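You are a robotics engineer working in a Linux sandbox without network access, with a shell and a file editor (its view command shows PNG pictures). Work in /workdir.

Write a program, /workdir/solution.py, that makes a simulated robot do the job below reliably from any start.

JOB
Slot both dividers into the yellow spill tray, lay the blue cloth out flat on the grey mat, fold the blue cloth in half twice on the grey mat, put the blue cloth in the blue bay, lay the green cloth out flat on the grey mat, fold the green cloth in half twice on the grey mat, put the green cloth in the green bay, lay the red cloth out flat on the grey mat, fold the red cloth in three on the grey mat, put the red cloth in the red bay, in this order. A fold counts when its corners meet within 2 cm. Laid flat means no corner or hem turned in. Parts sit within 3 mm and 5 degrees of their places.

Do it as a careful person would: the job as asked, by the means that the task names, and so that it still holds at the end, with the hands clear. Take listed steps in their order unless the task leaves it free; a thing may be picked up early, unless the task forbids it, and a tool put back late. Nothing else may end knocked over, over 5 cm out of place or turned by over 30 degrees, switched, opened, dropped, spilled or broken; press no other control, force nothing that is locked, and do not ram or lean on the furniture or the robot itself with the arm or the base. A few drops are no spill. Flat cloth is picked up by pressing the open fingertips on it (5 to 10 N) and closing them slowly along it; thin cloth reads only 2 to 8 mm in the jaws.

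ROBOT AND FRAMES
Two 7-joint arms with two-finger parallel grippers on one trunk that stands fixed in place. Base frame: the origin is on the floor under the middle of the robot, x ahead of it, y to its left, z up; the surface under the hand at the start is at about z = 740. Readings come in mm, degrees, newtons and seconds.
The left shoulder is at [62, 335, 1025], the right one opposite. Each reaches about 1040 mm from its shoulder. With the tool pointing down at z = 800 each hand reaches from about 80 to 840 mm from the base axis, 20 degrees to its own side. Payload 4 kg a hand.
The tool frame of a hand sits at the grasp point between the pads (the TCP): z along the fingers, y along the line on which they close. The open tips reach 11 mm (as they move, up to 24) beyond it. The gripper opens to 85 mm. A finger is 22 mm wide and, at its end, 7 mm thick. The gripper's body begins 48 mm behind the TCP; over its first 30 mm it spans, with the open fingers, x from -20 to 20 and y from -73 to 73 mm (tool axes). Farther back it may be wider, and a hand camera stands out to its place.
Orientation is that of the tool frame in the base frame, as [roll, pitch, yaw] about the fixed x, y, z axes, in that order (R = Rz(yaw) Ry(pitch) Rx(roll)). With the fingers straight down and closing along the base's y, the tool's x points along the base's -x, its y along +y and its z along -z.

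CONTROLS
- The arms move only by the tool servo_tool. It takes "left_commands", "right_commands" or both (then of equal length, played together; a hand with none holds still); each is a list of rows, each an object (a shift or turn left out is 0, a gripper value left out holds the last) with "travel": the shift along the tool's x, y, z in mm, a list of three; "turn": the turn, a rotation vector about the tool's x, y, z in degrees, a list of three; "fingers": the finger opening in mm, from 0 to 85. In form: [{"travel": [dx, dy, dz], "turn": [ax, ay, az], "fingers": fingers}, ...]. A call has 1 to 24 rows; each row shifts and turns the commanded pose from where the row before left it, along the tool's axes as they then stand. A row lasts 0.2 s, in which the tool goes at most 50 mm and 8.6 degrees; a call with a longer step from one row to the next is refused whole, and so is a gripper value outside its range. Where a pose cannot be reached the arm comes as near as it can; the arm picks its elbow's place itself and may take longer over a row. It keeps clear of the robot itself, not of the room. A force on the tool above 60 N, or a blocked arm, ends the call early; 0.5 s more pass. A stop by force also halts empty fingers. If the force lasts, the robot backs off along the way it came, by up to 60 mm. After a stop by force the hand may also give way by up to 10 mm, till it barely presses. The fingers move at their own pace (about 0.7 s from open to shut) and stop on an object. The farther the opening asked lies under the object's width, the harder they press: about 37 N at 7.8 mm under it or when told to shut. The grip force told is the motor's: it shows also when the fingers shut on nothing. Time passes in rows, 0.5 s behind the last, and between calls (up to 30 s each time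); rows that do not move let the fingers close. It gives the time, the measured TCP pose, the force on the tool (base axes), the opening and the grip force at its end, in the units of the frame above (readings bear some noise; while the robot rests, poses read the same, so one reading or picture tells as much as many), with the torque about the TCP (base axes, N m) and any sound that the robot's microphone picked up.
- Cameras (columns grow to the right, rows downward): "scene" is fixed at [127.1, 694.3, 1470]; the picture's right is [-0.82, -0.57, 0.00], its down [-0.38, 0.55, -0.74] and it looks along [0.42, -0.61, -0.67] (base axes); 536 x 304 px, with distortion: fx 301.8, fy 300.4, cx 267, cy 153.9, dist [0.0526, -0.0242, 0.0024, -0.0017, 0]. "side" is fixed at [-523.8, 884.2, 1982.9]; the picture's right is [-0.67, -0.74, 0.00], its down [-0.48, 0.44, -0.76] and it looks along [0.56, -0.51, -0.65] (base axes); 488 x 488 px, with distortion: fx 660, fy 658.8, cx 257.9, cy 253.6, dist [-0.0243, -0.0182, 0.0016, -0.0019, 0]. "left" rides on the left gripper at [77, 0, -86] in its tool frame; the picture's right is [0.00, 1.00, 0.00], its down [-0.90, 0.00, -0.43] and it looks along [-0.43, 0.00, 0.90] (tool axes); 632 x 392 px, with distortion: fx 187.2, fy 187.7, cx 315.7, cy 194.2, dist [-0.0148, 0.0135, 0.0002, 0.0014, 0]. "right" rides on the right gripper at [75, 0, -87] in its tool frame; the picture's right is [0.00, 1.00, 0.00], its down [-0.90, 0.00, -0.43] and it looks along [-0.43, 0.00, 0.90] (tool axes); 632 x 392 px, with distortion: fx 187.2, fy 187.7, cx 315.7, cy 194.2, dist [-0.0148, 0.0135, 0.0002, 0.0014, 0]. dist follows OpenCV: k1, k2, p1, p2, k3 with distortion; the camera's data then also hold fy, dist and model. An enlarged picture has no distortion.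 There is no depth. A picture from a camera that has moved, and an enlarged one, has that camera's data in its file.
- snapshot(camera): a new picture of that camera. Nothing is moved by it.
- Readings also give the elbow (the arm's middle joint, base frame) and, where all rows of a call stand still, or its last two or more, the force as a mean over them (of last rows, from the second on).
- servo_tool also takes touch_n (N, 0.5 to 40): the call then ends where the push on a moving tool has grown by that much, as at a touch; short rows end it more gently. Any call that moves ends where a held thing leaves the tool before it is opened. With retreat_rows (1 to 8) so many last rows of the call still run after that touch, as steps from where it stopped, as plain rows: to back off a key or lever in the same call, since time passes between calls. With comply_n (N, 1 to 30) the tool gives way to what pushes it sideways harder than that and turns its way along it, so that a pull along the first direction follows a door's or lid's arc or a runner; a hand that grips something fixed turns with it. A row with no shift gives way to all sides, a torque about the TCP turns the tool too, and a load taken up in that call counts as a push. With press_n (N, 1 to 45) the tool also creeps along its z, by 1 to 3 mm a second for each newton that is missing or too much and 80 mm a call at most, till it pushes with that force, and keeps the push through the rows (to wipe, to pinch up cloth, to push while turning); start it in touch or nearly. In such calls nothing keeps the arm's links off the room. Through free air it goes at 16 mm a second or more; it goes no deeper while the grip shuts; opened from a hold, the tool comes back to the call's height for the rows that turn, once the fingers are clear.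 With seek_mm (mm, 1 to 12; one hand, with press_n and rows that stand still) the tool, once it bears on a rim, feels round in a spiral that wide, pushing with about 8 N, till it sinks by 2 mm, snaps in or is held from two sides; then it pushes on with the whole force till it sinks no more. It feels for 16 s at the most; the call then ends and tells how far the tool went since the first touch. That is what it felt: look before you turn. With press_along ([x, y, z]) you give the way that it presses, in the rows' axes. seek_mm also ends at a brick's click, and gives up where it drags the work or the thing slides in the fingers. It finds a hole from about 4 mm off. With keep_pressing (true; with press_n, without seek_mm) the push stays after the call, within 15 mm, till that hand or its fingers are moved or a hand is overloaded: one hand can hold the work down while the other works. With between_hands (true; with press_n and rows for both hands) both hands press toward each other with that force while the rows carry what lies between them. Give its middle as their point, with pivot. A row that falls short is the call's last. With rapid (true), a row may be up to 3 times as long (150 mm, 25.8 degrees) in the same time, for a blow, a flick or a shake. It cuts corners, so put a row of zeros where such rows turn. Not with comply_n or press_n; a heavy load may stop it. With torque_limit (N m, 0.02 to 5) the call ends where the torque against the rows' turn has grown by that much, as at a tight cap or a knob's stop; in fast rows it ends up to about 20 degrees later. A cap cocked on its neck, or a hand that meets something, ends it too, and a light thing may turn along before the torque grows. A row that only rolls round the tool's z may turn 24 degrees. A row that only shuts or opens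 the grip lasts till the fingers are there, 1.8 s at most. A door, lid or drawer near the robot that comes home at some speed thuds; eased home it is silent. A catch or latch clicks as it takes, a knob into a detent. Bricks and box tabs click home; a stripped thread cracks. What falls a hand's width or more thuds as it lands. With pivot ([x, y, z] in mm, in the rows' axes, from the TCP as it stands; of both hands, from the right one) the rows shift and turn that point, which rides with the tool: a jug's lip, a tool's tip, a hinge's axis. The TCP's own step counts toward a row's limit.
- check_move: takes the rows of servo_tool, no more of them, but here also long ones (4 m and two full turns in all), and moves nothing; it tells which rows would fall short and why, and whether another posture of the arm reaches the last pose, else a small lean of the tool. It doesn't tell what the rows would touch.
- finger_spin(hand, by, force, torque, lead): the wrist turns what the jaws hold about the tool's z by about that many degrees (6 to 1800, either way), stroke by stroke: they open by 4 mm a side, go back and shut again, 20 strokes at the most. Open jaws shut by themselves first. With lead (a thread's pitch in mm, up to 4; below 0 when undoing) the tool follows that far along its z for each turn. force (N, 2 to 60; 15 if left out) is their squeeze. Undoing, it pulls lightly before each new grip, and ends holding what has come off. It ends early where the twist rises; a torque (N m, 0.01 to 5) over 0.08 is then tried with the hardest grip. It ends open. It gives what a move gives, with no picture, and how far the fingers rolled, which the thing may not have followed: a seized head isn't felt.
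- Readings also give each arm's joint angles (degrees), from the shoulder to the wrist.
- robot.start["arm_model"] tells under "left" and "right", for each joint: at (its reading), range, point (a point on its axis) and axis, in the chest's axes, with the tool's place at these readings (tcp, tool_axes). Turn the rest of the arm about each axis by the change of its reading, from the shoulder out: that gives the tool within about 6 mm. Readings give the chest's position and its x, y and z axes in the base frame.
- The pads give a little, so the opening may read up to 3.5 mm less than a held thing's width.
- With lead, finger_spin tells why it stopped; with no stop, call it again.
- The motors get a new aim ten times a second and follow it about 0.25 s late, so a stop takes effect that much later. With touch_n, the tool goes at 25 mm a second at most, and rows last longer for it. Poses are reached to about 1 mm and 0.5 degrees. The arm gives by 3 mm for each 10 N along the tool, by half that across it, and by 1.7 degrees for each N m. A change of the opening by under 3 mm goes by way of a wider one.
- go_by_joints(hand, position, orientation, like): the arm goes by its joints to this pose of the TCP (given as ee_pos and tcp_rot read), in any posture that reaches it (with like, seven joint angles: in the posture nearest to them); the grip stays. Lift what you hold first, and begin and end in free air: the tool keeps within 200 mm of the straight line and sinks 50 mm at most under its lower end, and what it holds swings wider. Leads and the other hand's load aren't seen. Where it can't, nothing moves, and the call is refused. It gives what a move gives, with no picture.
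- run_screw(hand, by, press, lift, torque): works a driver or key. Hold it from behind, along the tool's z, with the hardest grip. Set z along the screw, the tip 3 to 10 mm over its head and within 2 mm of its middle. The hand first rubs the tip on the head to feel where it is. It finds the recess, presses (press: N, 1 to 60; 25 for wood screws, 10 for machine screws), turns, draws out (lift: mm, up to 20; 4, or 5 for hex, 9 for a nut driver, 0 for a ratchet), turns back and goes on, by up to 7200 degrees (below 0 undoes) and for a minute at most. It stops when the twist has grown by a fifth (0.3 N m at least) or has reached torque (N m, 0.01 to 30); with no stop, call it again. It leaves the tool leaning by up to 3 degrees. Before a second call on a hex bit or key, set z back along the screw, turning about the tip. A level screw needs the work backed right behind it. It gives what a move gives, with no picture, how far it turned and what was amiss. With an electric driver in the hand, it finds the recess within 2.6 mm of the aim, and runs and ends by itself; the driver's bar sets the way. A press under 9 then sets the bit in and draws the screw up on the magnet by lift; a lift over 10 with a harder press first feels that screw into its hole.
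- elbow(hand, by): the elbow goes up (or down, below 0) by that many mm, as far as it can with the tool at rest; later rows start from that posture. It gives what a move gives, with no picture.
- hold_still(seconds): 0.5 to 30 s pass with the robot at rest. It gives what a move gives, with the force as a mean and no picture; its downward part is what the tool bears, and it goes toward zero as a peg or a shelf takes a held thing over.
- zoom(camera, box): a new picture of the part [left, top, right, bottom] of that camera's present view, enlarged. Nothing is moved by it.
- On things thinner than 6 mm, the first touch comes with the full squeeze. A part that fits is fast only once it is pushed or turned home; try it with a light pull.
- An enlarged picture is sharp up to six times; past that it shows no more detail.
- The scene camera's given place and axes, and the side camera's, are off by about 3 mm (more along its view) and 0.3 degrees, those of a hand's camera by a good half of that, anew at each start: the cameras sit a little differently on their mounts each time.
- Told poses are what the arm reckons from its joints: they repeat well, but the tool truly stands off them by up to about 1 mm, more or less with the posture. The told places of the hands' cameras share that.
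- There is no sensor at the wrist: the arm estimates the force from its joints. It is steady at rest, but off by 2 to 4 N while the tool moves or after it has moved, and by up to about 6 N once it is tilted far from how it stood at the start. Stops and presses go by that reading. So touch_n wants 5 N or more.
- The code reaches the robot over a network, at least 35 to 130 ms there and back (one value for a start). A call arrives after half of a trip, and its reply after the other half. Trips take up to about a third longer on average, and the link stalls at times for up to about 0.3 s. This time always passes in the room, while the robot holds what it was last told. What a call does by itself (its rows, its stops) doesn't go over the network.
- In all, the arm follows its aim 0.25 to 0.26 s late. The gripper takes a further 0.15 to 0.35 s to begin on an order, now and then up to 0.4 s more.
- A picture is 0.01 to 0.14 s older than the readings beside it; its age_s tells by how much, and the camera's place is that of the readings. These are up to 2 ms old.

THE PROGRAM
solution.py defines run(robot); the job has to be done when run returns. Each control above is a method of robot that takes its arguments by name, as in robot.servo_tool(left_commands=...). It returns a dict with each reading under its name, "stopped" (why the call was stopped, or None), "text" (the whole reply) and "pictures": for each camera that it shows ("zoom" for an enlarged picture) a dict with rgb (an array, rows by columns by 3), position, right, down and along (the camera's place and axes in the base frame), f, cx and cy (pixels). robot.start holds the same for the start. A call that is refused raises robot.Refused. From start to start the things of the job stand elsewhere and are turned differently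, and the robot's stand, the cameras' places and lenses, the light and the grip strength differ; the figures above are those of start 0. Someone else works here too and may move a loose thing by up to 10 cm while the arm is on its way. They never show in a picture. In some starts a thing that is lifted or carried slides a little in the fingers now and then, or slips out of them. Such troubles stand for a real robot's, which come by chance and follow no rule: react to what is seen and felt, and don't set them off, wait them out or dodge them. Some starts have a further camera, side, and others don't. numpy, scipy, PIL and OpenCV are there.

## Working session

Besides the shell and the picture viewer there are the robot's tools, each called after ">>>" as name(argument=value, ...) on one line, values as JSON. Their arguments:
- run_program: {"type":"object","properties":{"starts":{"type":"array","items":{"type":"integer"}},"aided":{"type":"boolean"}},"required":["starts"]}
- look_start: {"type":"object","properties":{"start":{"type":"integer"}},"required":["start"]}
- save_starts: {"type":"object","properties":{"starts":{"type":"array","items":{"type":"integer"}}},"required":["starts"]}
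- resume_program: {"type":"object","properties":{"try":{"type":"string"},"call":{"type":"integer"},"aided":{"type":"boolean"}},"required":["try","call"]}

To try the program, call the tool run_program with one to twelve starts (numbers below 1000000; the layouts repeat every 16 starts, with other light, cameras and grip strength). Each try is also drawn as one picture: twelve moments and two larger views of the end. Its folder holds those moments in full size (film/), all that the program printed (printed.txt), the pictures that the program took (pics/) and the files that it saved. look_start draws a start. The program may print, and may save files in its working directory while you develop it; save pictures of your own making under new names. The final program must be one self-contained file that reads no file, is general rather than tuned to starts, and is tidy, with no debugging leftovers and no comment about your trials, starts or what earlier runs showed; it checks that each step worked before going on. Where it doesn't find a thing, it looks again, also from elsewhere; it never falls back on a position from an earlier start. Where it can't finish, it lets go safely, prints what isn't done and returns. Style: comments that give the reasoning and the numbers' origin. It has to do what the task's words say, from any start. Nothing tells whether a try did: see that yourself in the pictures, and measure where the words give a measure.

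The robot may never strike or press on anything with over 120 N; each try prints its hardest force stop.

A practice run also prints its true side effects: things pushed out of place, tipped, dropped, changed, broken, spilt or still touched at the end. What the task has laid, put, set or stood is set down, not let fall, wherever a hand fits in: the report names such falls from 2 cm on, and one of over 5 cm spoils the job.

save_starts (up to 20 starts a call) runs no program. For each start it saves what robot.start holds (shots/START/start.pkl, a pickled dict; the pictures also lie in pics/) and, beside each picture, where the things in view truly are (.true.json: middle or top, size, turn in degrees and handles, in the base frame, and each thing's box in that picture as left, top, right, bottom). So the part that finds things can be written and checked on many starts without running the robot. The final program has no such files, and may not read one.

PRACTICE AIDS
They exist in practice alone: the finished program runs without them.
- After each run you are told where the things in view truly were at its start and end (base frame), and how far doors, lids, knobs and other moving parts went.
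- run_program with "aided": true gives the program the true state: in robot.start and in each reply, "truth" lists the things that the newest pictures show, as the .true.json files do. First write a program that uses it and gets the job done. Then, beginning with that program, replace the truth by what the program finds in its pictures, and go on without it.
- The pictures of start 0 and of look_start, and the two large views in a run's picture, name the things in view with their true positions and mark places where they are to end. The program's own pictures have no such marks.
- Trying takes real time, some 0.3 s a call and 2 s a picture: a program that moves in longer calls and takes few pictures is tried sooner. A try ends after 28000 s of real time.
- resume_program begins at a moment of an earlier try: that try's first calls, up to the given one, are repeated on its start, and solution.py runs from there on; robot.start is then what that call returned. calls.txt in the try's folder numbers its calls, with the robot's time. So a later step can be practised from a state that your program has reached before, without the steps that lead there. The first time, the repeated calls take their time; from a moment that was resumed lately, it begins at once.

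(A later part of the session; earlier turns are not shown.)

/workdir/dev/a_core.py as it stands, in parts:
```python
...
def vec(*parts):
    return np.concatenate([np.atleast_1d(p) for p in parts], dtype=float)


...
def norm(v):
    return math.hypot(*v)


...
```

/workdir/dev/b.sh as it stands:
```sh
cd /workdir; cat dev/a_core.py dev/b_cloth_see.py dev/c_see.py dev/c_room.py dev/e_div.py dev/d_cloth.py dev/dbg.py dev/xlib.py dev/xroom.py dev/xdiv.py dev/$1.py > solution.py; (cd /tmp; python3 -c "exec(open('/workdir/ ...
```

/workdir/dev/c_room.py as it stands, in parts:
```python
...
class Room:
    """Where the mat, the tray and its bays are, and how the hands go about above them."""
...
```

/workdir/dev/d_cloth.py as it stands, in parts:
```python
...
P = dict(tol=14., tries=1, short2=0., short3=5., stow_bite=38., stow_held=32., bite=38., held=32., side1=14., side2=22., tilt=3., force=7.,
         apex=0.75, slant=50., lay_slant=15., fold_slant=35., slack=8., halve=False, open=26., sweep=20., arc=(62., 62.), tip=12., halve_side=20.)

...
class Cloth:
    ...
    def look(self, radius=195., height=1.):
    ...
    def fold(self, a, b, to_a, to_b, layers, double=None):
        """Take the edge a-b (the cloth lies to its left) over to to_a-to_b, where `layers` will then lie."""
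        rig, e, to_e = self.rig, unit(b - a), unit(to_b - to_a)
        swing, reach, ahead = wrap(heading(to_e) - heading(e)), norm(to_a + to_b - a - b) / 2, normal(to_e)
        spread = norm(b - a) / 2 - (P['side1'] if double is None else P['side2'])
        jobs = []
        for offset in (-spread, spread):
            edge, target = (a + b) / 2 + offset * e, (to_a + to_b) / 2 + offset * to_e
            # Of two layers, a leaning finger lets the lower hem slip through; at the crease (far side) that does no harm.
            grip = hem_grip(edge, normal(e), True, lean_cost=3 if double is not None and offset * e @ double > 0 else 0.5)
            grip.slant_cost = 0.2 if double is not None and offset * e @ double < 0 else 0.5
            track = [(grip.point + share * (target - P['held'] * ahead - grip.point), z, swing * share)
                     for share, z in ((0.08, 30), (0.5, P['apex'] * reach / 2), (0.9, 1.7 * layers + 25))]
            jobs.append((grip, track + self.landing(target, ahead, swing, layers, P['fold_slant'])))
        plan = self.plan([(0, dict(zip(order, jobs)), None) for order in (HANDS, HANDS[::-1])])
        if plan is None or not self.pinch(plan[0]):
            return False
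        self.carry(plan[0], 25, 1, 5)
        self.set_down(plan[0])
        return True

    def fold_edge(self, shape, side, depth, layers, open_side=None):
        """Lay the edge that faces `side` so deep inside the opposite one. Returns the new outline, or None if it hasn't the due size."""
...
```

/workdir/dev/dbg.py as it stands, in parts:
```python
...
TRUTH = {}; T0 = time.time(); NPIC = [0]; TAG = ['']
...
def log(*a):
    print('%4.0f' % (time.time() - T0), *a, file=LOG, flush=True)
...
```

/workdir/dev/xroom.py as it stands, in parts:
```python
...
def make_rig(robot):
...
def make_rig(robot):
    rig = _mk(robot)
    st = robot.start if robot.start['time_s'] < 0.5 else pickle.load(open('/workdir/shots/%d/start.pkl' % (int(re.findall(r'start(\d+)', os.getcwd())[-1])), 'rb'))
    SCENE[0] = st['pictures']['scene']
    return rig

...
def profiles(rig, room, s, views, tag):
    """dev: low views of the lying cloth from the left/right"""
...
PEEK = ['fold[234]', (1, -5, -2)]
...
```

```bash
cd /workdir; cat runs/037_start9/log.txt | cut -c1-150; cat runs/037_start9/printed.txt; RAW=1 python3 dev/show.py 3 520 runs/037_start9/p*.pkl
```

```text
   1 /workdir/runs/037_start9
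   1 OP begin blue
   1 #1 t=177.9  L p=[ 394.   109.6 1053.3] F=[ 2.3 -2.3  0.1] gap=14.0 q=[ 46  13  16  91  -4  77 -30] R p=[ 419.9 -269.5  959.8] F=[ 1.  -0.4  0.4] 
   1    K [[476, 240, 742], [472, 236, 757], [472, -17, 759], [477, -6, 742]]
   2 #2 zoom left begin blue
   3 STATE 0.5 761.0 edges [246.  16. 253.  21.] diag 258 243 [[476, 240, 742], [472, 236, 757], [472, -17, 759], [477, -6, 742]]
   3 SEEN 33152 [257. 129. 263. 128.] [2. 1. 8. 4.] [[352, 238], [353, -19], [482, -22], [480, 240]] EXT [266. 132.]
   3 PLAN [('left', 0)] [0]
   3 OP test
   7 #3 t=183.9  L p=[467.7 108.5 837. ] F=[ 1.2 -1.8  0.3] gap=42.0 q=[ 15  37 -21  99  17  47 136] R p=[ 419.9 -269.7  959.8] F=[ 0.3 -0.3  0.7] gap
   7    K [[476, 240, 742], [472, 236, 757], [472, -17, 759], [477, -6, 742]]
   8 #4 t=184.9  L p=[467.2 108.6 766.5] F=[0.9 0.2 1.3] gap=42.0 q=[ 17  44 -18 102  21  37 133] 
   8    K [[476, 240, 742], [473, 236, 756], [472, -17, 759], [477, -6, 742]]
  13 #5 t=187.1 {'press_n': 7} L p=[467.1 108.2 766.1] F=[-0.6  0.1  6.1] gap=42.3 q=[ 17  44 -18 102  21  37 133] 
  13    K [[476, 240, 742], [473, 236, 756], [472, -17, 759], [477, -6, 742]]
  22 #6 t=189.8 {'press_n': 7} L p=[468.1 107.2 768.2] F=[ 0.9 -1.7  7.9] gap=2.4 q=[ 17  44 -18 102  21  36 133] 
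  22    K [[476, 240, 742], [487, 218, 751], [483, -4, 751], [477, -6, 742]]
  22 PINCH [2.4] [115] [3]
  23 #7 zoom left shut
  26 #8 t=191.1  L p=[465.7 110.3 830.7] F=[ 1.6 -2.2 -0.7] gap=2.4 q=[ 14  38 -22 100  19  46 135] 
  26    K [[476, 239, 742], [499, 190, 749], [505, 35, 742], [477, -6, 742]]
  26    corner in tool left [-33.   79.7  81.8]
  27 #9 zoom scene up
  28 #10 zoom left up
  31 #11 t=192.4  L p=[467.2 108.5 770.4] F=[0.2 0.7 6. ] gap=2.4 q=[ 15  44 -20 102  22  37 132] 
  31    K [[476, 239, 742], [500, 189, 749], [504, 34, 748], [477, -6, 742]]
  31    corner in tool left [-36.7 -74.4  22.8]
  37 #12 t=194.8  L p=[467.2 108.6 770.7] F=[ 1.2  0.1 -0.2] gap=60.5 q=[ 15  44 -20 102  22  38 132] 
  37    K [[476, 239, 742], [499, 189, 749], [504, 34, 748], [477, -6, 742]]
  38 #13 t=196.3  L p=[467.2 109.1 856.2] F=[ 1.8 -0.5  0. ] gap=60.5 q=[ 12  36 -25  98  18  50 136] 
  38    K [[476, 239, 742], [499, 189, 749], [504, 34, 748], [477, -6, 742]]
  43 #14 t=201.6  L p=[ 385.   106.8 1052.5] F=[ 0.4 -0.7 -1. ] gap=60.5 q=[ 42  12  10  92  -2  76 -32] R p=[ 420.  -269.5  959.7] F=[ 1.4 -0.9 -0.4]
  43    K [[476, 239, 742], [499, 189, 749], [504, 34, 748], [477, -6, 742]]
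  45 #15 zoom left test
  46 STATE 0.48 772.0 edges [245.  55. 155.  49.] diag 207 196 [[476, 239, 742], [499, 189, 749], [504, 34, 748], [477, -6, 742]]
  46 SEEN 31034 [259. 131. 252. 128.] [20. 13. 19.  8.] [[357, 239], [366, -20], [496, -12], [485, 240]] EXT [258. 147.]
  46 PLAN [('left', 0)] [0]
  46 OP test
  52 #16 t=208.0  L p=[467.2 108.6 836.5] F=[-0.1 -1.   0.1] gap=60.5 q=[ 12  38 -24 100  20  47 134] R p=[ 420.1 -269.7  959.7] F=[0.7 0.6 0. ] gap=1
  52    K [[476, 239, 742], [499, 189, 749], [504, 34, 748], [477, -6, 742]]
  53 #17 t=208.9  L p=[466.4 108.4 766.3] F=[ 1.2 -0.6 -0.1] gap=60.5 q=[ 15  45 -21 102  24  38 130] 
  53    K [[476, 239, 742], [499, 189, 749], [504, 34, 748], [477, -6, 742]]
  58 #18 t=211.1 {'press_n': 12} L p=[466.9 108.1 762.2] F=[ 0.6 -0.3 11.7] gap=61.2 q=[ 15  45 -20 102  25  37 130] 
  58    K [[476, 239, 742], [500, 188, 749], [505, 33, 749], [477, -6, 742]]
  67 #19 t=214.3 {'press_n': 12} L p=[468.5 108.  768.2] F=[ 1.5  1.3 10.7] gap=4.5 q=[ 15  45 -21 102  25  37 130] 
  67    K [[476, 239, 742], [497, 164, 750], [513, 67, 754], [477, -6, 742]]
  67 PINCH [4.5] [83] [2]
  69 #20 zoom left shut
  73 #21 t=215.7  L p=[465.9 109.9 829.6] F=[-0.6 -1.2 -0.3] gap=4.5 q=[ 12  39 -25 100  22  46 133] 
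  73    K [[476, 239, 742], [485, 100, 745], [516, 91, 772], [477, -6, 742]]
  73    corner in tool left [-50.3 -19.1  57.4]
  74 #22 zoom scene up
  75 #23 zoom left up
  78 #24 t=217.0  L p=[466.7 108.4 770.8] F=[1.1 1.  7.4] gap=4.5 q=[ 14  45 -22 102  25  38 129] 
  78    K [[476, 239, 742], [487, 105, 743], [488, 63, 747], [477, -6, 742]]
  78    corner in tool left [-20.3  -3.5  27.8]
  86 #25 t=219.9  L p=[466.4 108.9 771.5] F=[ 2.2 -1.5 -0.7] gap=60.5 q=[ 14  45 -22 102  25  39 130] 
  86    K [[476, 239, 742], [488, 103, 746], [484, 55, 742], [477, -6, 742]]
  89 #26 t=221.6  L p=[466.4 108.8 855.8] F=[ 0.9 -0.6 -1.5] gap=60.5 q=[ 11  37 -28  98  21  51 133] 
  89    K [[476, 239, 742], [487, 104, 747], [484, 54, 743], [477, -6, 742]]
  93 #27 t=227.2  L p=[ 399.7  110.2 1053.6] F=[ 0.  -2.8 -1.5] gap=60.5 q=[ 39  13   8  90  -2  77 -31] R p=[ 420.2 -269.8  959.9] F=[ 1.5 -0.9  1.5]
  93    K [[476, 239, 742], [487, 104, 747], [484, 54, 743], [477, -6, 742]]
  94 #28 zoom left test
  95 STATE 0.41 786.0 edges [245. 136.  50.  60.] diag 185 111 [[476, 239, 742], [487, 104, 747], [484, 54, 743], [477, -6, 742]]
  95 SEEN 27038 [262. 106. 251. 131.] [53. 14. 16.  0.] [[345, 240], [386, -20], [492, -11], [476, 239]] EXT [258. 140.]
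```

View /tmp/m.png

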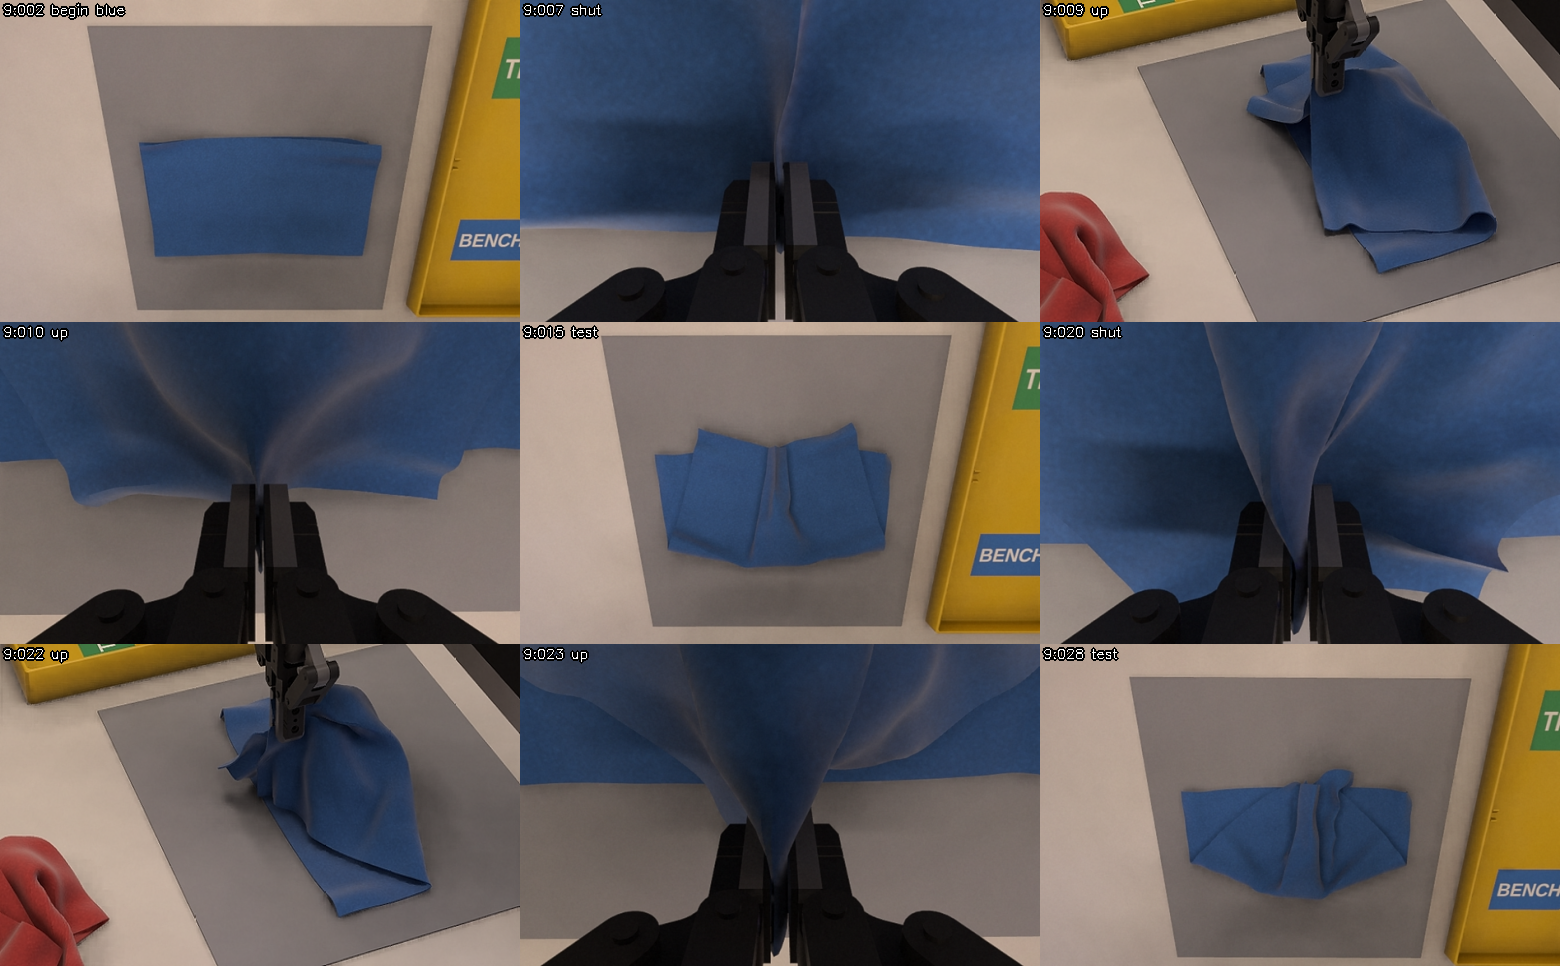

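```bash
cd /workdir; cat dev/ops.py; ls runs | sed 's/_start.*//' | uniq -c | tail -22 | tr '\n' ' '; python3 - <<'EOF'
import glob,re,numpy as np
np.set_printoptions(precision=0,suppress=True,linewidth=200)
for f in sorted(glob.glob('/workdir/runs/0[123]*/log.txt')):
    op=None;prev=None
    for l in open(f):
        if ' OP ' in l: op=l.split('OP')[1].strip()
        if 'STATE' in l and '[[' in l:
            K=np.array(eval(l[l.index('[['):]))
            if op and re.match('fold[4]|F2',op):
                D=np.linalg.norm(K[:,None]-K,axis=2).max(); d=np.linalg.norm(K[:,None,:2]-K[:,:2],axis=2).max()
                print(f.split('/')[-2],op,'3D %d xy %d'%(D,d),(K-[*K[K[:,2].argmin(),:2],741]).tolist(),' before',None if prev is None else (prev-[*K[K[:,2].argmin(),:2],741]).tolist())
            prev=K
EOF
```

```text
import sys,re,json,numpy as np
# one line per start, one field per operation
for d in sys.argv[1:]:
    t=open(d+'/log.txt').read(); print('\n==',d.split('/')[-1],re.findall(r't=([\d.]+)',t)[-1:],end=' ')
    for blk in t.split(' OP ')[1:]:
        name=blk.split('\n')[0]
        if name.startswith(('survey','locate','take','gauge','insert')): continue
        plan=re.findall(r'PLAN (.*)',blk)
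        if plan and plan[-1]=="None" and not name.startswith(('fold','stow')) and 'STATE' not in blk: continue
        sq=lambda x: re.sub(r'[\[\] ]','',x)
        gaps=[sq(g)+('@'+sq(k)+':'+sq(dd) if name.startswith(('lay','single')) else '') for g,dd,k in re.findall(r'PINCH (miss|\[.*?\]) (\[.*?\]) (\[.*?\])',blk)]+['s'+x for x in re.findall(r'STRETCH (\d+)',blk)]+['r'+sq(x) for x in re.findall(r'REGRIP (.*)',blk)]
        st=re.findall(r'STATE (\S+) (\S+) .*(\[\[.*\]\])',blk); seen=re.findall(r'SEEN (\d+) (\[.*?\]) (\[.*?\]).*EXT (\[.*?\])',blk)
        pl=''.join(h[0].upper()+n for h,n in re.findall(r"'(\w+)', (\d+)",plan[-1])) or 'NOPLAN' if plan else ''
        out=[name,pl,*gaps,'>']; nums=lambda x: re.sub(r'[\[\].]','',x).split()
        if st:
            K=np.array(json.loads(st[0][2])); out+=[st[0][0]]
            D=np.sort(np.linalg.norm(K[:,None,:2]-K[:,:2],axis=2)[np.triu_indices(4,1)]).round().astype(int); D3=np.sort(np.linalg.norm(K[:,None]-K,axis=2)[np.triu_indices(4,1)]).round().astype(int)
            if float(st[0][0])>.9 or name.startswith(('fold','stow')): out+=['z',*(K[:,2]-741)]
            if name.startswith(('fold','stow')): out+=['d',*(D[:4] if D[-1]>150 else [D[-1],'3d',D3[-1]])]
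            if seen and float(st[0][0])>.85: out+=['|',*nums(seen[0][1]),'m',*nums(seen[0][2])]
            elif seen and name.startswith(('fold','stow')): out+=['| e',*nums(seen[0][3])]
        print('\n  ' if not name.startswith('begin') else '',*out,*['!'+re.sub(r'stopped in row \d+ |the ','',x)[:40] for x in re.findall(r'!! (.*)',blk) if 'held thing' not in x and 'as much as' not in x and 'hardest' not in x],end=';')
print()
      1 016       1 017       1 018       1 019       6 020       1 021       1 022       1 023       1 024       1 025       1 026       1 027       1 028       4 029       6 030      12 031      12 032      12 033      12 034       1 035       1 036       1 037 032_start0 fold4 3D 27 xy 21 [[0, 0, 2], [-1, -1, 3], [-2, 2, 16], [-2, -19, 22]]  before [[3, 0, 1], [-2, -10, 4], [-5, -257, 8], [-7, -257, 1]]
032_start1 fold4 3D 29 xy 19 [[-11, 3, 6], [0, 0, 1], [-11, -3, 16], [-19, 1, 23]]  before [[-8, 0, 13], [-1, 0, 1], [-16, -252, 6], [-12, -241, 6]]
032_start1 fold4 3D 29 xy 19 [[-11, 3, 6], [0, 0, 1], [-11, -3, 16], [-19, 1, 23]]  before [[-11, 3, 6], [0, 0, 1], [-11, -3, 16], [-19, 1, 23]]
032_start2 fold4 3D 18 xy 14 [[0, 0, 3], [12, -1, 5], [5, 4, 7], [6, -10, 17]]  before [[0, 0, 2], [12, -1, 5], [-23, -249, 15], [-21, -257, 1]]
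032_start20 fold4 3D 26 xy 25 [[-5, 6, 19], [17, -6, 20], [0, 0, 1], [1, 2, 12]]  before [[246, 30, 6], [254, 18, 1], [0, 0, 2], [2, -1, 14]]
032_start20 fold4 3D 26 xy 25 [[-5, 6, 19], [17, -6, 20], [0, 0, 1], [1, 2, 12]]  before [[-5, 6, 19], [17, -6, 20], [0, 0, 1], [1, 2, 12]]
032_start24 fold4 3D 31 xy 19 [[0, 0, 1], [6, -13, 1], [18, -5, 26], [1, 4, 8]]  before [[3, -7, 3], [9, -15, 1], [258, 0, 1], [248, 4, 10]]
032_start24 fold4 3D 31 xy 19 [[0, 0, 1], [6, -13, 1], [18, -5, 26], [1, 4, 8]]  before [[0, 0, 1], [6, -13, 1], [18, -5, 26], [1, 4, 8]]
032_start24 fold4 3D 56 xy 54 [[-2, -17, 21], [24, 5, 10], [49, 1, 5], [0, 0, 2]]  before [[17, -255, 1], [46, -248, 15], [46, -3, 7], [2, 0, 3]]
032_start24 fold4 3D 45 xy 45 [[2, -45, 5], [1, -32, 10], [-5, -8, 25], [0, 0, 1]]  before [[-1, -36, 4], [-253, -34, 8], [-256, 1, 4], [0, 0, 1]]
032_start28 fold4 3D 21 xy 13 [[12, -3, 19], [0, 0, 1], [-1, -1, 3], [0, -4, 20]]  before [[254, -11, 3], [1, 0, 1], [-1, 0, 3], [249, -19, 14]]
032_start30 fold4 3D 21 xy 17 [[0, 0, 1], [6, 12, 6], [13, -4, 18], [13, 7, 1]]  before [[4, 2, 1], [11, -239, 12], [17, -250, 1], [13, 7, 2]]
032_start30 fold4 3D 32 xy 32 [[0, 0, 0], [5, 10, 14], [17, -2, 16], [31, 10, 1]]  before [[-1, -5, 0], [45, -243, 13], [50, -243, 1], [31, 10, 1]]
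032_start30 fold4 3D 32 xy 32 [[0, 0, 0], [5, 10, 14], [17, -2, 16], [31, 10, 1]]  before [[0, 0, 0], [5, 10, 14], [17, -2, 16], [31, 10, 1]]
032_start4 fold4 3D 32 xy 32 [[0, 0, 1], [0, 21, 2], [11, 12, 16], [24, -1, 1]]  before [[-2, -4, 1], [28, -249, 5], [19, -249, 1], [23, -2, 1]]
032_start4 fold4 3D 32 xy 32 [[0, 0, 1], [0, 21, 2], [11, 12, 16], [24, -1, 1]]  before [[0, 0, 1], [0, 21, 2], [11, 12, 16], [24, -1, 1]]
032_start4 fold4 3D 34 xy 29 [[0, 0, 0], [27, -6, 20], [26, -13, 19], [27, 6, 1]]  before [[19, 3, 1], [53, -237, 5], [50, -247, 1], [28, 2, 3]]
032_start5 fold4 3D 20 xy 16 [[0, 0, 1], [-15, 0, 14], [-4, -3, 14], [-4, -12, 2]]  before [[-6, -7, 2], [240, -16, 9], [246, -20, 6], [-3, -12, 6]]
032_start5 fold4 3D 28 xy 26 [[0, 0, 1], [-3, -13, 1], [-20, 7, 13], [-11, 6, 18]]  before [[0, 0, 1], [-5, -12, 1], [3, -255, 1], [6, -256, 1]]
032_start5 fold4 3D 28 xy 26 [[0, 0, 1], [-3, -13, 1], [-20, 7, 13], [-11, 6, 18]]  before [[0, 0, 1], [-3, -13, 1], [-20, 7, 13], [-11, 6, 18]]
032_start7 fold4 3D 27 xy 26 [[0, 0, 1], [-2, -9, 15], [-26, -1, 9], [-11, 4, 1]]  before [[-1, 1, 1], [-10, -257, 2], [-27, -249, 0], [-5, 2, 2]]
032_start7 fold4 3D 27 xy 26 [[0, 0, 1], [-2, -9, 15], [-26, -1, 9], [-11, 4, 1]]  before [[0, 0, 1], [-2, -9, 15], [-26, -1, 9], [-11, 4, 1]]
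034_start9 fold4 3D 26 xy 18 [[0, 0, 1], [-2, -4, 8], [-8, 9, 10], [-5, -9, 25]]  before [[3, 1, 1], [-1, -3, 16], [-1, -256, 18], [4, -245, 1]]
035_start9 fold4 3D 257 xy 257 [[0, 0, 1], [-4, -4, 16], [-4, -257, 18], [1, -246, 1]]  before [[0, 0, 1], [-4, -4, 16], [-4, -257, 18], [1, -246, 1]]
036_start9 fold4 3D 185 xy 184 [[0, 0, 1], [-3, -1, 13], [-16, 18, 14], [-110, -141, 1]]  before [[0, 0, 1], [-4, -4, 16], [-4, -257, 18], [1, -246, 1]]
```

```bash
cd /workdir; grep -n "def let_go" -A48 dev/old4_d_cloth.py; grep -n "^P = " -A4 dev/old4_d_cloth.py; cat dev/b_cloth_see.py
```

```text
164:    def let_go(self, jobs, ahead, layers):
165-        """Let the held hem fall forward and spread it, since it keeps the crease of the pinch."""
166-        rig = self.rig
167-        tips = {h: (rig.pos(h) + TIP * rig.rot(h)[:, 2])[:2] for h in jobs}
168-        rig.move({h: (rig.pos(h) + vec(12 * ahead, 0), None) for h in jobs}, step=3, fingers=28)
169-        rig.move({h: (rig.pos(h) + 28 * UP, None) for h in jobs})
170-        self.spread({h: rig.rot(h) for h in jobs}, {h: tips[h] - P['pin'] * ahead for h in jobs}, dict.fromkeys(jobs, ahead), layers)
171-
172-    # -- laying out
173-
174-    def drag_out(self, point, across):
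175-        """Lift the cloth by one place till it hangs free, and trail it across the mat."""
176-        x, choices = np.clip(self.mat[0], 400, 450), []
177-        for turned, (hand, side) in itertools.product((0, 45, -45, 90), (('left', 1), ('right', -1))):
178-            grip = pleat(point, along(heading(across) + turned))
179-            swing = wrap(-heading(grip.inward), 180)
180-            path = ((330, norm(self.size)), (20, 90), (-120, 8)) if side > 0 else ((-190, norm(self.size) + 10), (60, 100), (200, 8))
181-            track = [(point, 150, 0)] + [(vec(x, self.mat[1] + y), z, swing) for y, z in path]
182-            choices.append((abs(turned) / 2 + 40 * (side < 0), {hand: (grip, track)}, None))
183-        plan = self.plan(choices)
184-        if plan is None:
185-            return False
186-        if self.pinch(plan[0]):
187-            self.carry(plan[0], 42)
188-            hand = next(iter(plan[0]))
189-            self.rig.set_fingers([hand], 40)
190-            self.rig.move({hand: (self.rig.pos(hand) + 75 * UP, None)})
191-            self.place, self.held = self.mat + 45 * Y, self.rig.pos(hand)[:2]
192-        return True
193-
194-    def lay(self, grips, spacing, hem):
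195-        """Lift the cloth by two places of a hem, the first at a corner and the second `spacing` mm
196-        along it, and trail it onto the mat. `hem` is the hem's length if both are at corners.
197-        The cloth is turned over by this, so that the pinched hem ends on top, where it can be spread."""
198-        choices, e = [], unit(grips[1].point - grips[0].point)
199-        inward = normal(e) * np.sign(normal(e) @ (grips[0].inward + grips[1].inward))
200-        for (ahead, cost), order, turns in itertools.product(((-Y, 0), (X, 8), (-X, 16)), (HANDS, HANDS[::-1]), (0, 1)):
201-            swing = wrap(heading(ahead) - heading(inward))
202-            swing -= turns * 360 * np.sign(swing)
203-            # The mat is longer along y, and so the cloth is to lie.
204-            wide, deep = self.size[::-1] if ahead[0] else self.size
205-            if abs(swing) > 190 or (hem and hem != wide):
206-                continue
207-            onward = turn_about(UP, swing)[:2, :2] @ e
208-            first = self.mat - (spacing if hem else wide - 28) / 2 * onward
209-            hang = (self.size.sum() - hem if hem else np.hypot(self.size.max(), self.size.max() - spacing)) - 25
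210-            back, end = (185 if ahead[0] else 240), deep / 2 - P['held']
211-            jobs, middle = {}, (grips[0].point + grips[1].point) / 2
212-            for h, grip, line in zip(order, grips, (first, first + spacing * onward)):
5:P = dict(tol=14., tries=2, short2=7., short3=5., stow_bite=38., stow_held=32., bite=38., held=32., side1=14., side2=22., tilt=3., force=7., apex=0.75, spread_tilt=4., pin=13., slant=30.)
6-
7-
8-def tip_pose(point, z, rot):
9-    """The pose with the shut fingertips over the point and their lowest edge at height z."""


# ---------------------------------------------------------------- seeing cloth

def tints(rgb):
    """Log colour ratios red/green and blue/green, with the cast of the white and grey surfaces taken out."""
    logs = np.log(cv2.GaussianBlur(rgb.astype(np.float32), (0, 0), 0.7) + 6)
    ratios = np.stack([logs[..., 0] - logs[..., 1], logs[..., 2] - logs[..., 1]], -1)
    plain = (np.abs(ratios) < 0.3).all(-1) & (rgb[..., 1] > 60) & (rgb.max(-1) < 250)
    return ratios - (np.median(ratios[plain], axis=0) if plain.sum() > 100 else 0)


def colour_strength(rgb, colour):
    """How strongly each pixel shows the colour: near 0 on table and mat, near 1 on the thing."""
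    red, blue = np.moveaxis(tints(rgb), -1, 0)
    if colour == 'blue':
        return np.minimum((blue - red) / 1.1, np.minimum(-red / 0.45, blue / 0.25))
    if colour == 'green':
        return np.minimum(-red / 0.6, -blue / 0.35)
    if colour == 'red':
        return np.minimum(red / 0.85, (red + 2 * blue) / 0.6)
    return np.minimum(-blue / 0.8, (red + 0.3) / 0.3) * (red < -blue)


def resample(points, spacing):
    closed = np.vstack([points, points[:1]])
    run = vec(0, np.cumsum(np.linalg.norm(np.diff(closed, axis=0), axis=1)))
    at = np.linspace(0, run[-1], max(int(run[-1] / spacing), 8), endpoint=False)
    return np.stack([np.interp(at, run, closed[:, k]) for k in (0, 1)], -1)


def fit_line(points):
    """Middle, direction (first point to last) and greatest deviation of the best line."""
    middle = points.mean(0)
    direction = np.linalg.svd(points - middle, full_matrices=False)[2][0]
    direction = direction * np.sign(direction @ (points[-1] - points[0]) + 1e-9)
    return middle, direction, np.abs((points - middle) @ normal(direction)).max()


def crossing(p, u, q, v):
    return p + u * ((q - p) @ normal(v)) / (u @ normal(v) + 1e-12)


class Shape:
    """A cloth's outline on the table: points 1 mm apart, counter-clockwise seen from above."""

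    def __init__(self, plan, mask, mat):
        self.plan, self.mask = plan, mask
        contour = max(cv2.findContours(mask.astype(np.uint8), cv2.RETR_EXTERNAL, cv2.CHAIN_APPROX_NONE)[0], key=len)
        points = ndimage.gaussian_filter1d(plan.to_mm(contour[:, 0]), 1.2, axis=0, mode='wrap')
        area = cv2.contourArea(points.astype(np.float32), True)
        self.outline = resample(points if area > 0 else points[::-1], 1.)
        self.area = abs(area)
        self.centre = plan.xy[mask].mean(0)
        tangent = np.roll(self.outline, -6, 0) - np.roll(self.outline, 6, 0)
        self.inward = np.stack([-tangent[:, 1], tangent[:, 0]], -1) / (np.linalg.norm(tangent, axis=1)[:, None] + 1e-9)
        self.shadow = self._shadow(mat)
        self.whole = plan.seen[ndimage.binary_dilation(mask, iterations=3)].all()
        self.corners = self._corners()
        self.quad = self._quad()
        self.sides = np.linalg.norm(np.roll(self.quad, -1, 0) - self.quad, axis=1)
        self.missing = np.linalg.norm(self.outline - self.quad[:, None], axis=2).min(1)

    def brightness(self, grid):
        return sample(self.plan.pic, np.dstack([grid, np.full(grid.shape[:2], self.plan.z)]))[0].astype(float).sum(-1) + 1

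    def _shadow(self, mat):
        """How much darker the ground is just beside the outline than 15 mm out. A single layer
        lying flat casts next to no shadow; a fold stands some mm high and does."""
        off_mat = (np.abs(self.plan.xy - mat[:2]) - MAT / 2).max(-1)
        grey = self.plan.rgb.astype(float).sum(-1) + 1
        free = self.plan.seen & (ndimage.distance_transform_edt(~self.mask) * self.plan.cell > 12)
        inside, outside = (grey[free & (np.abs(off_mat - d) < 4)] for d in (-9, 9))
        darker = np.median(inside) / np.median(outside) if min(len(inside), len(outside)) > 200 else 1.
        grid = self.outline[:, None] - vec(2.5, 3.5, 4.5, 14, 16, 18)[:, None] * self.inward[:, None]
        off_mat = (np.abs(grid - mat[:2]) - MAT / 2).max(-1)
        grey = self.brightness(grid) / np.where(off_mat < 0, darker, 1)
        shadow = 1 - grey[:, :3].mean(1) / np.median(grey[:, 3:], axis=1)
        # At the mat's border the ground's own brightness is in doubt.
        shadow[(np.abs(off_mat[:, [1, 4]]) < 4).any(1)] = 0.04
        return ndimage.median_filter(shadow, 21, mode='wrap')

    def span(self, index, start, end):
        return np.arange(index + start, index + end, np.sign(end - start)) % len(self.outline)

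    def bend(self, reach):
        before, after = self.outline - np.roll(self.outline, reach, 0), np.roll(self.outline, -reach, 0) - self.outline
        return np.degrees(np.arctan2(before[:, 0] * after[:, 1] - before[:, 1] * after[:, 0], (before * after).sum(1)))

    def _corners(self):
        """The outline's convex corners. The cloth's own are sharp right angles that cast no shadow;
        where a fold meets a hem, one side has a shadow or the angle is another."""
        bend = self.bend(8)
        turning = bend + self.bend(4)
        found = []
        for i in np.flatnonzero((turning == ndimage.maximum_filter1d(turning, 21, mode='wrap')) & (bend > 28)):
            (p, u, _), (q, v, _) = (fit_line(self.outline[self.span(i, 3 * w, 22 * w)]) for w in (-1, 1))
            tip = crossing(p, u, q, v)
            if norm(tip - self.outline[i]) > 12:
                tip = self.outline[i]
            angle = np.degrees(np.arccos(np.clip(u @ v, -1, 1)))
            blunt = np.linalg.norm(self.outline[self.span(i, -6, 7)] - tip, axis=1).min()
            shadow = max(self.shadow[(i + 17 * w) % len(bend)] for w in (-1, 1))
            hems = {}
            for w in (-1, 1):
                way = self.span(i, 12 * w, 330 * w)
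                ends = (np.abs(bend[way]) > 24) | (self.shadow[way] > 0.16)
                hems[w] = 12 + int(np.argmax(ends) if ends.any() else len(way))
            doubt = max(abs(angle - 91) / 12, shadow / 0.1, blunt / 2.5, 22 / min(hems.values()))
            found.append(dict(index=i, tip=tip, sides={-1: u, 1: v}, angle=angle, hems=hems, doubt=doubt))
        return found

    def straights(self):
        """The nearly straight stretches of the outline, as (first index, length, the inner angles at both ends)."""
        count, found = len(self.outline), []
        for start, end in itertools.permutations([c['index'] for c in self.corners], 2):
            length = (end - start) % count
            if 130 < length < count / 2:
                _, direction, bow = fit_line(self.outline[self.span(start, 12, length - 12)])
                beyond = (self.outline[(start - 45) % count] - self.outline[start], self.outline[(end + 45) % count] - self.outline[end])
                if bow < 9 and norm(self.outline[end] - self.outline[start]) > length - 14:
                    found.append((start, length, [abs(wrap(heading(v) - heading(w * direction))) for v, w in zip(beyond, (1, -1))]))
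        return found

    def _quad(self):
        """The four-sided figure that the middle parts of the outline's sides span, counter-clockwise."""
        quad = cv2.boxPoints(cv2.minAreaRect(self.outline.astype(np.float32))).astype(float)
        quad = quad if cv2.contourArea(quad.astype(np.float32), True) > 0 else quad[::-1]
        lines = []
        for a, b in zip(quad, np.roll(quad, -1, 0)):
            run, depth = (self.outline - a) @ unit(b - a) / norm(b - a), (self.outline - a) @ normal(unit(b - a))
            points = self.outline[(np.abs(run - 0.5) < 0.38) & (depth < 30) & (self.inward @ normal(unit(b - a)) > 0.7)]
            if len(points) < 20:
                return quad
            line = cv2.fitLine(points.astype(np.float32), cv2.DIST_HUBER, 1., 0.01, 0.01)[:, 0].astype(float)
            lines.append((line[2:], line[:2]))
        return np.array([crossing(*lines[k - 1], *lines[k]) for k in range(4)])

    def edge(self, direction):
        """The quad's corners, beginning with the two of the side that faces this way."""
        return np.roll(self.quad, -int(np.argmax((self.quad + np.roll(self.quad, -1, 0)) @ direction)), 0)

    def extent(self, direction):
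        """How far the outline spans along the side that faces this way, and square to it."""
        a, b = self.edge(direction)[:2]
        return np.ptp(self.outline @ np.column_stack([unit(b - a), normal(unit(b - a))]), axis=0)


def find_cloth(pic, colour, centre, mat, keep_out=None):
    """The largest patch of the colour round the centre, or None. keep_out masks places by their xy."""
    plan = Plan(pic, centre[:2] - 300, centre[:2] + 300, centre[2], 0.5)
    mask = (plan.map(colour_strength(pic['rgb'], colour)) > 0.42) & plan.seen
    if keep_out is not None:
        mask &= ~keep_out(plan.xy)
    mask = cv2.morphologyEx(mask.astype(np.uint8), cv2.MORPH_CLOSE, np.ones((5, 5)))
    labels, count = ndimage.label(ndimage.binary_fill_holes(mask))
    if not count:
        return None
    sizes = np.bincount(labels.ravel())[1:] * plan.cell ** 2
    # Even a tight heap covers a tenth of the cloth's area.
    return Shape(plan, labels == sizes.argmax() + 1, mat) if sizes.max() > 3000 else None
```

```bash
cd /workdir; python3 - <<'EOF'
s=open('dev/d_cloth.py').read()
s=s.replace("""        spread = norm(b - a) / 2 - (P['side1'] if double is None else P['side2'])
        jobs = []
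        for offset in (-spread, spread):
""","""        jobs = []
        for sign in (-1, 1):
            offset = sign * (norm(b - a) / 2 - (P['side1'] if double is None else P['side2'] if sign * e @ double > 0 else P['side3']))
""").replace("side2=22.,","side2=10., side3=16.,").replace("fold_slant=35.","fold_slant=52.")
open('dev/d_cloth.py','w').write(s)
EOF
cat > dev/x21.py <<'EOF'
def quick_room(rig):
    room = Room(rig); room.mat = vec(TRUTH['grey mat']['top'][:2]); room.tray = vec(room.mat + (30, -350), 0)
    room.labels = {'blue': vec(-85, 67), 'green': vec(85, 67), 'red': vec(0, -83)}
    return room
def run(robot):
    rig = make_rig(robot); room = quick_room(rig); C = Cloth(rig, room, 'blue'); C.place = room.mat; PEEK[:] = 'fold4', (1, -5, -4, -2)
    op('begin blue'); s = C.look(170, 3)
    C.fold_edge(s, -Y, 0, 4, X); s = C.look(170, 5)
    profiles(rig, room, s, [('left', -90)], 'side')
EOF
bash dev/b.sh x21
```

```text
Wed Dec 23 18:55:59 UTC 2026
```

>>> resume_program(try="034_start9", call=77, aided=true)

```text
start 9: the program ran to its end; ended at 224 s after 33 calls; force stops 0; side effects: none; picture: runs/038_start9/film.png
truly, at the start (base frame, mm): long divider middle [811.0, -153.0, 760.0], turned -128.0 degrees; short divider middle [691.0, -164.0, 765.0], turned -94.0 degrees; blue cloth middle [404.0, 391.0, 756.0], its own corners [[366.0, 468.0, 741.0], [356.0, 356.0, 741.0], [481.0, 275.0, 745.0], [495.0, 463.0, 741.0]], 41% lying open; grey mat top [425.0, 110.0, 741.0], turned -90.0 degrees; blue bay top [369.0, -172.0, 744.0], turned -90.0 degrees; green cloth middle [737.0, 438.0, 753.0], its own corners [[755.0, 484.0, 741.0], [806.0, 422.0, 742.0], [733.0, 502.0, 758.0], [650.0, 500.0, 741.0]], 25%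 lying open; green bay top [540.0, -172.0, 744.0], turned -90.0 degrees; red cloth middle [704.0, 178.0, 758.0], its own corners [[666.0, 199.0, 741.0], [727.0, 85.0, 742.0], [679.0, 218.0, 764.0], [662.0, 293.0, 741.0]], 24% lying open; red bay top [455.0, -324.0, 744.0], turned -90.0 degrees; spill tray middle [455.0, -240.0, 757.0], turned -90.0 degrees; divider stand middle [713.0, -166.0, 748.0], turned -94.0 degrees
truly, at the end (base frame, mm): long divider middle [811.0, -153.0, 760.0], turned -128.0 degrees; short divider middle [691.0, -164.0, 765.0], turned -94.0 degrees; blue cloth middle [412.0, 169.0, 747.0], its own corners [[476.0, 240.0, 742.0], [474.0, 239.0, 752.0], [465.0, 237.0, 755.0], [379.0, 98.0, 743.0]], 27% lying open; grey mat top [425.0, 110.0, 741.0], turned -90.0 degrees; blue bay top [369.0, -172.0, 744.0], turned -90.0 degrees; green cloth middle [737.0, 438.0, 753.0], its own corners [[755.0, 484.0, 741.0], [806.0, 422.0, 742.0], [733.0, 502.0, 758.0], [650.0, 500.0, 741.0]], 25% lying open; green bay top [540.0, -172.0, 744.0], turned -90.0 degrees; red cloth middle [704.0, 178.0, 758.0], its own corners [[666.0, 199.0, 741.0], [727.0, 85.0, 742.0], [679.0, 218.0, 764.0], [662.0, 293.0, 741.0]], 24% lying open; red bay top [455.0, -324.0, 744.0], turned -90.0 degrees; spill tray middle [455.0, -240.0, 757.0], turned -90.0 degrees; divider stand middle [713.0, -166.0, 748.0], turned -94.0 degrees
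```

```bash
cd /workdir; cat runs/038_start9/log.txt | cut -c1-210; cat runs/038_start9/printed.txt; RAW=1 python3 dev/show.py 4 440 runs/038_start9/p*.pkl
```

```text
   1 /workdir/runs/038_start9
   1 OP begin blue
   1 #1 t=177.9  L p=[ 394.   109.7 1053.3] F=[ 2.4 -2.4 -0.1] gap=14.0 q=[ 46  13  16  91  -4  77 -30] R p=[ 419.9 -269.5  959.8] F=[ 1.1 -0.5  0.4] gap=13.6 q=[ 27  14  22 109  -6  59  -3] 
   1    K [[476, 240, 742], [472, 236, 757], [472, -17, 759], [477, -6, 742]]
   2 #2 zoom left begin blue
   3 STATE 0.5 761.0 edges [246.  16. 253.  21.] diag 258 243 [[476, 240, 742], [472, 236, 757], [472, -17, 759], [477, -6, 742]]
   3 SEEN 33153 [257. 129. 263. 128.] [2. 1. 8. 4.] [[352, 238], [353, -19], [482, -22], [480, 240]] EXT [266. 132.]
   3 OP fold4
   3 PLAN [('right', 16), ('left', 3)] [34, 49]
   9 #3 t=184.6  L p=[497.5  15.7 845.5] F=[ 0.7 -1.3 -0.2] gap=45.8 q=[ 44  43  13  81  -8  58 -29] R p=[339.  -29.9 845.7] F=[ 1.5 -0.9  1.4] gap=46.5 q=[ 49  25  -9 122  37  27  89] 
   9    K [[476, 240, 742], [472, 236, 757], [472, -17, 759], [477, -6, 742]]
   9 #4 t=185.4  L p=[471.7  -8.1 835.8] F=[ 2.1 -2.1 -0.7] gap=45.8 q=[ 48  44  13  83  -8  56 -32] R p=[364.2  -5.3 836. ] F=[ 0.4 -0.4  2.9] gap=46.5 q=[ 48  30  -9 116  36  28  91] 
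   9    K [[476, 240, 742], [472, 236, 757], [472, -17, 759], [477, -6, 742]]
  11 #5 t=186.3  L p=[473.1  -9.7 766.9] F=[ 1.5 -0.7 -1. ] gap=45.8 q=[ 48  50  13  85 -10  48 -31] R p=[363.3  -5.5 768.3] F=[ 1.4 -0.2  2.8] gap=46.5 q=[ 56  38   2 120  46  15  80] 
  11    K [[476, 240, 742], [472, 236, 757], [471, -14, 761], [477, -6, 742]]
  17 #6 t=188.5 {'press_n': 7.0} L p=[472.9  -9.7 764.3] F=[0.6 0.8 7.3] gap=46.5 q=[ 48  50  13  86 -10  47 -31] R p=[363.3  -5.1 766.3] F=[-1.3  0.4  6. ] gap=46.9 q=[ 56  38   2 120  46  15  79] 
  17    K [[476, 240, 742], [472, 236, 757], [472, -12, 760], [477, -7, 742]]
  31 #7 t=191.5 {'press_n': 7.0} L p=[473.1  10.8 767.9] F=[-0.6 -6.6  6.8] gap=3.1 q=[ 46  48  12  89 -10  46 -29] R p=[365.6  15.1 767.9] F=[ 1.1 -5.6  8. ] gap=7.7 q=[ 56  39  -1 116  44  19  80] 
  31    K [[476, 240, 742], [473, 235, 756], [472, 10, 766], [473, -4, 742]]
  31 PINCH [7.7, 3.1] [108, 22] [2, 3]
  43 #8 t=194.9  L p=[470.8 209.9 772.3] F=[ 1.8 -0.1 -0.4] gap=2.1 q=[ 27  40  12 109  -8  33 -11] R p=[360.1 207.8 775.7] F=[ 0.8 -1.5  0.3] gap=7.7 q=[ 60  53 -13  81  36  43  88] 
  43    K [[476, 240, 742], [476, 237, 750], [470, 210, 770], [381, 91, 742]]
  43    corner in tool right [-104.1   -0.1   35.8] left [-0.8  0.   2.3]
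  44 #9 zoom right ph1
  46 #10 zoom left ph1
  51 #11 t=196.7  L p=[470.9 209.5 772.4] F=[ 2.1  0.  -1.2] gap=25.9 q=[ 27  40  12 109  -8  33 -11] R p=[360.  207.6 775.5] F=[ 1.1 -1.1  0.6] gap=25.5 q=[ 60  53 -13  81  36  43  88] 
  51    K [[476, 240, 742], [476, 237, 748], [463, 218, 773], [381, 91, 742]]
  54 #12 t=197.8  L p=[471.2 227.2 775.3] F=[ 0.3 -1.7 -0.1] gap=25.9 q=[ 24  39  11 110  -8  33  -9] R p=[361.7 225.  777.1] F=[ 1.2 -1.6  1. ] gap=25.5 q=[ 61  55 -14  76  35  47  89] 
  54    K [[476, 241, 742], [475, 237, 752], [466, 237, 754], [379, 95, 742]]
  54    corner in tool right [-94.1   9.   51.2] left [-5.  -8.8 21.8]
  56 #13 zoom right ph-5
  57 #14 zoom left ph-5
  65 #15 t=199.9  L p=[471.  227.5 775.2] F=[ 0.2 -1.7  2.2] gap=1.8 q=[ 24  39  11 110  -8  33  -9] R p=[361.7 224.7 777.2] F=[ 1.3 -1.4  1.6] gap=1.8 q=[ 61  54 -14  76  35  47  89] 
  65    K [[476, 240, 742], [476, 238, 746], [467, 229, 753], [376, 106, 746]]
  78 #16 t=202.1  L p=[470.3 183.2 833.2] F=[-0.2 -1.7 -3.5] gap=1.8 q=[-32  48 -31 112 -40  38  43] R p=[361.9 178.6 838.4] F=[ 0.7  1.9 -0.6] gap=1.0 q=[ 71  76  -9  24  36 110 114] 
  78    K [[476, 240, 742], [474, 239, 752], [466, 167, 818], [378, 97, 745]]
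  78    corner in tool right [-92.8   1.2  52.6] left [-4.6 -0.  22.2]
  78 REGRIP [1.0, 1.8]
  79 #17 zoom right ph-4
  81 #18 zoom left ph-4
  91 #19 t=204.5  L p=[470.6 246.8 772.3] F=[-0.6 -3.1 -1.2] gap=1.8 q=[-39  58 -28 108 -36  41  51] R p=[359.  235.  776.9] F=[ 1.8 -0.6  1.1] gap=1.0 q=[ 74  78  -8  26  36  96 102] 
  91    K [[476, 240, 742], [475, 239, 750], [467, 230, 758], [379, 98, 743]]
  91    corner in tool right [-91.3  10.1  60. ] left [-3.9  0.2 22. ]
  92 #20 zoom right ph-2
  93 #21 zoom left ph-2
  97 #22 t=205.8  L p=[470.7 246.7 773.4] F=[-0.1 -2.6 -1.5] gap=14.3 q=[-39  58 -28 108 -36  41  51] R p=[359. 235. 777.] F=[ 2.3 -0.6  0.8] gap=14.0 q=[ 74  78  -8  26  36  96 102] 
  97    K [[476, 240, 742], [475, 239, 746], [466, 234, 757], [379, 98, 743]]
  99 #23 t=207.6  L p=[470.5 267.4 850.8] F=[-0.1 -1.3 -2.3] gap=14.3 q=[-41  48 -27 107 -34  52  45] R p=[348.2 246.5 860. ] F=[2.3 1.7 2.5] gap=14.0 q=[ 76  77  -7  14  36 108 109] 
  99    K [[476, 240, 742], [474, 239, 752], [465, 237, 755], [379, 98, 743]]
 104 #24 t=213.4  L p=[ 399.   125.4 1041.8] F=[ 0.4 -0.1  0.5] gap=14.3 q=[ 10  13 -23  94   1  72 -33] R p=[ 410.3 -231.9  952.9] F=[ 1.1  0.  -0.9] gap=14.0 q=[ 37  13  24 111  -4  56   4] 
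 104    K [[476, 240, 742], [474, 239, 752], [465, 237, 755], [379, 98, 743]]
 105 #25 t=214.3  L p=[ 387.3  107.7 1056.3] F=[0.9 1.6 0.7] gap=14.3 q=[ 15  14 -24  90   5  77 -40] R p=[ 421.2 -269.3  959.4] F=[ 1.2 -0.8  0.3] gap=14.0 q=[ 34  14  31 109  -9  59   0] 
 105    K [[476, 240, 742], [474, 239, 752], [465, 237, 755], [379, 98, 743]]
 107 #26 t=216.5 {'hand': 'right'} R p=[ 420.5 -269.9  960.2] F=[ 0.  -1.   0.7] gap=14.0 q=[ 10  13   1 108   0  58  -9] 
 108 #27 zoom left fold4
 108 STATE 0.27 768.0 edges [172.  10.  10. 164.] diag 17 170 [[476, 240, 742], [474, 239, 752], [465, 237, 755], [379, 98, 743]]
 108 SEEN 17123 [146. 131. 122. 131.] [ 3. 21.  1.  2.] [[347, 238], [353, 92], [482, 118], [478, 240]] EXT [143. 133.]
 110 #28 t=218.1  L p=[ 383.6  168.9 1054.5] F=[ 0.9 -1.  -0.8] gap=14.3 q=[  8   9 -22  96   3  76 -30] R p=[ 419.4 -270.   959.7] F=[-1.4 -1.1  1.7] gap=14.0 q=[ 10  13   1 108   0  58  -9] 
 110    K [[476, 240, 742], [474, 239, 752], [465, 237, 755], [379, 98, 743]]
 111 #29 zoom left fold4
 111 STATE 0.27 768.0 edges [172.  10.  10. 164.] diag 17 170 [[476, 240, 742], [474, 239, 752], [465, 237, 755], [379, 98, 743]]
 111 SEEN 17192 [148. 132. 123. 131.] [ 3. 22.  0.  2.] [[347, 237], [353, 90], [482, 117], [478, 240]] EXT [143. 133.]
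 114 #30 t=221.9  L p=[414.3 387.3 890. ] F=[-1.5 -1.9 -1.5] gap=85.0 q=[-32  33   5 107 -35  69 -33] R p=[ 419.5 -270.1  959.6] F=[ 1.6 -1.6  2.2] gap=14.0 q=[ 10  13   1 108   0  58 -10] 
 114    K [[476, 240, 742], [474, 239, 752], [465, 237, 755], [379, 98, 743]]
 115 #31 t=222.9  L p=[415.3 386.7 828.1] F=[ 0.2 -2.9 -0.6] gap=85.0 q=[-34  41   2 109 -37  60 -27] 
 115    K [[476, 240, 742], [474, 239, 752], [465, 237, 755], [379, 98, 743]]
 116 #32 zoom left side
 117 #33 t=224.2  L p=[414.6 386.3 930. ] F=[-0.7  0.1 -2.6] gap=85.0 q=[-32  29   4 105 -34  73 -36] 
 117    K [[476, 240, 742], [474, 239, 752], [465, 237, 755], [379, 98, 743]]
```

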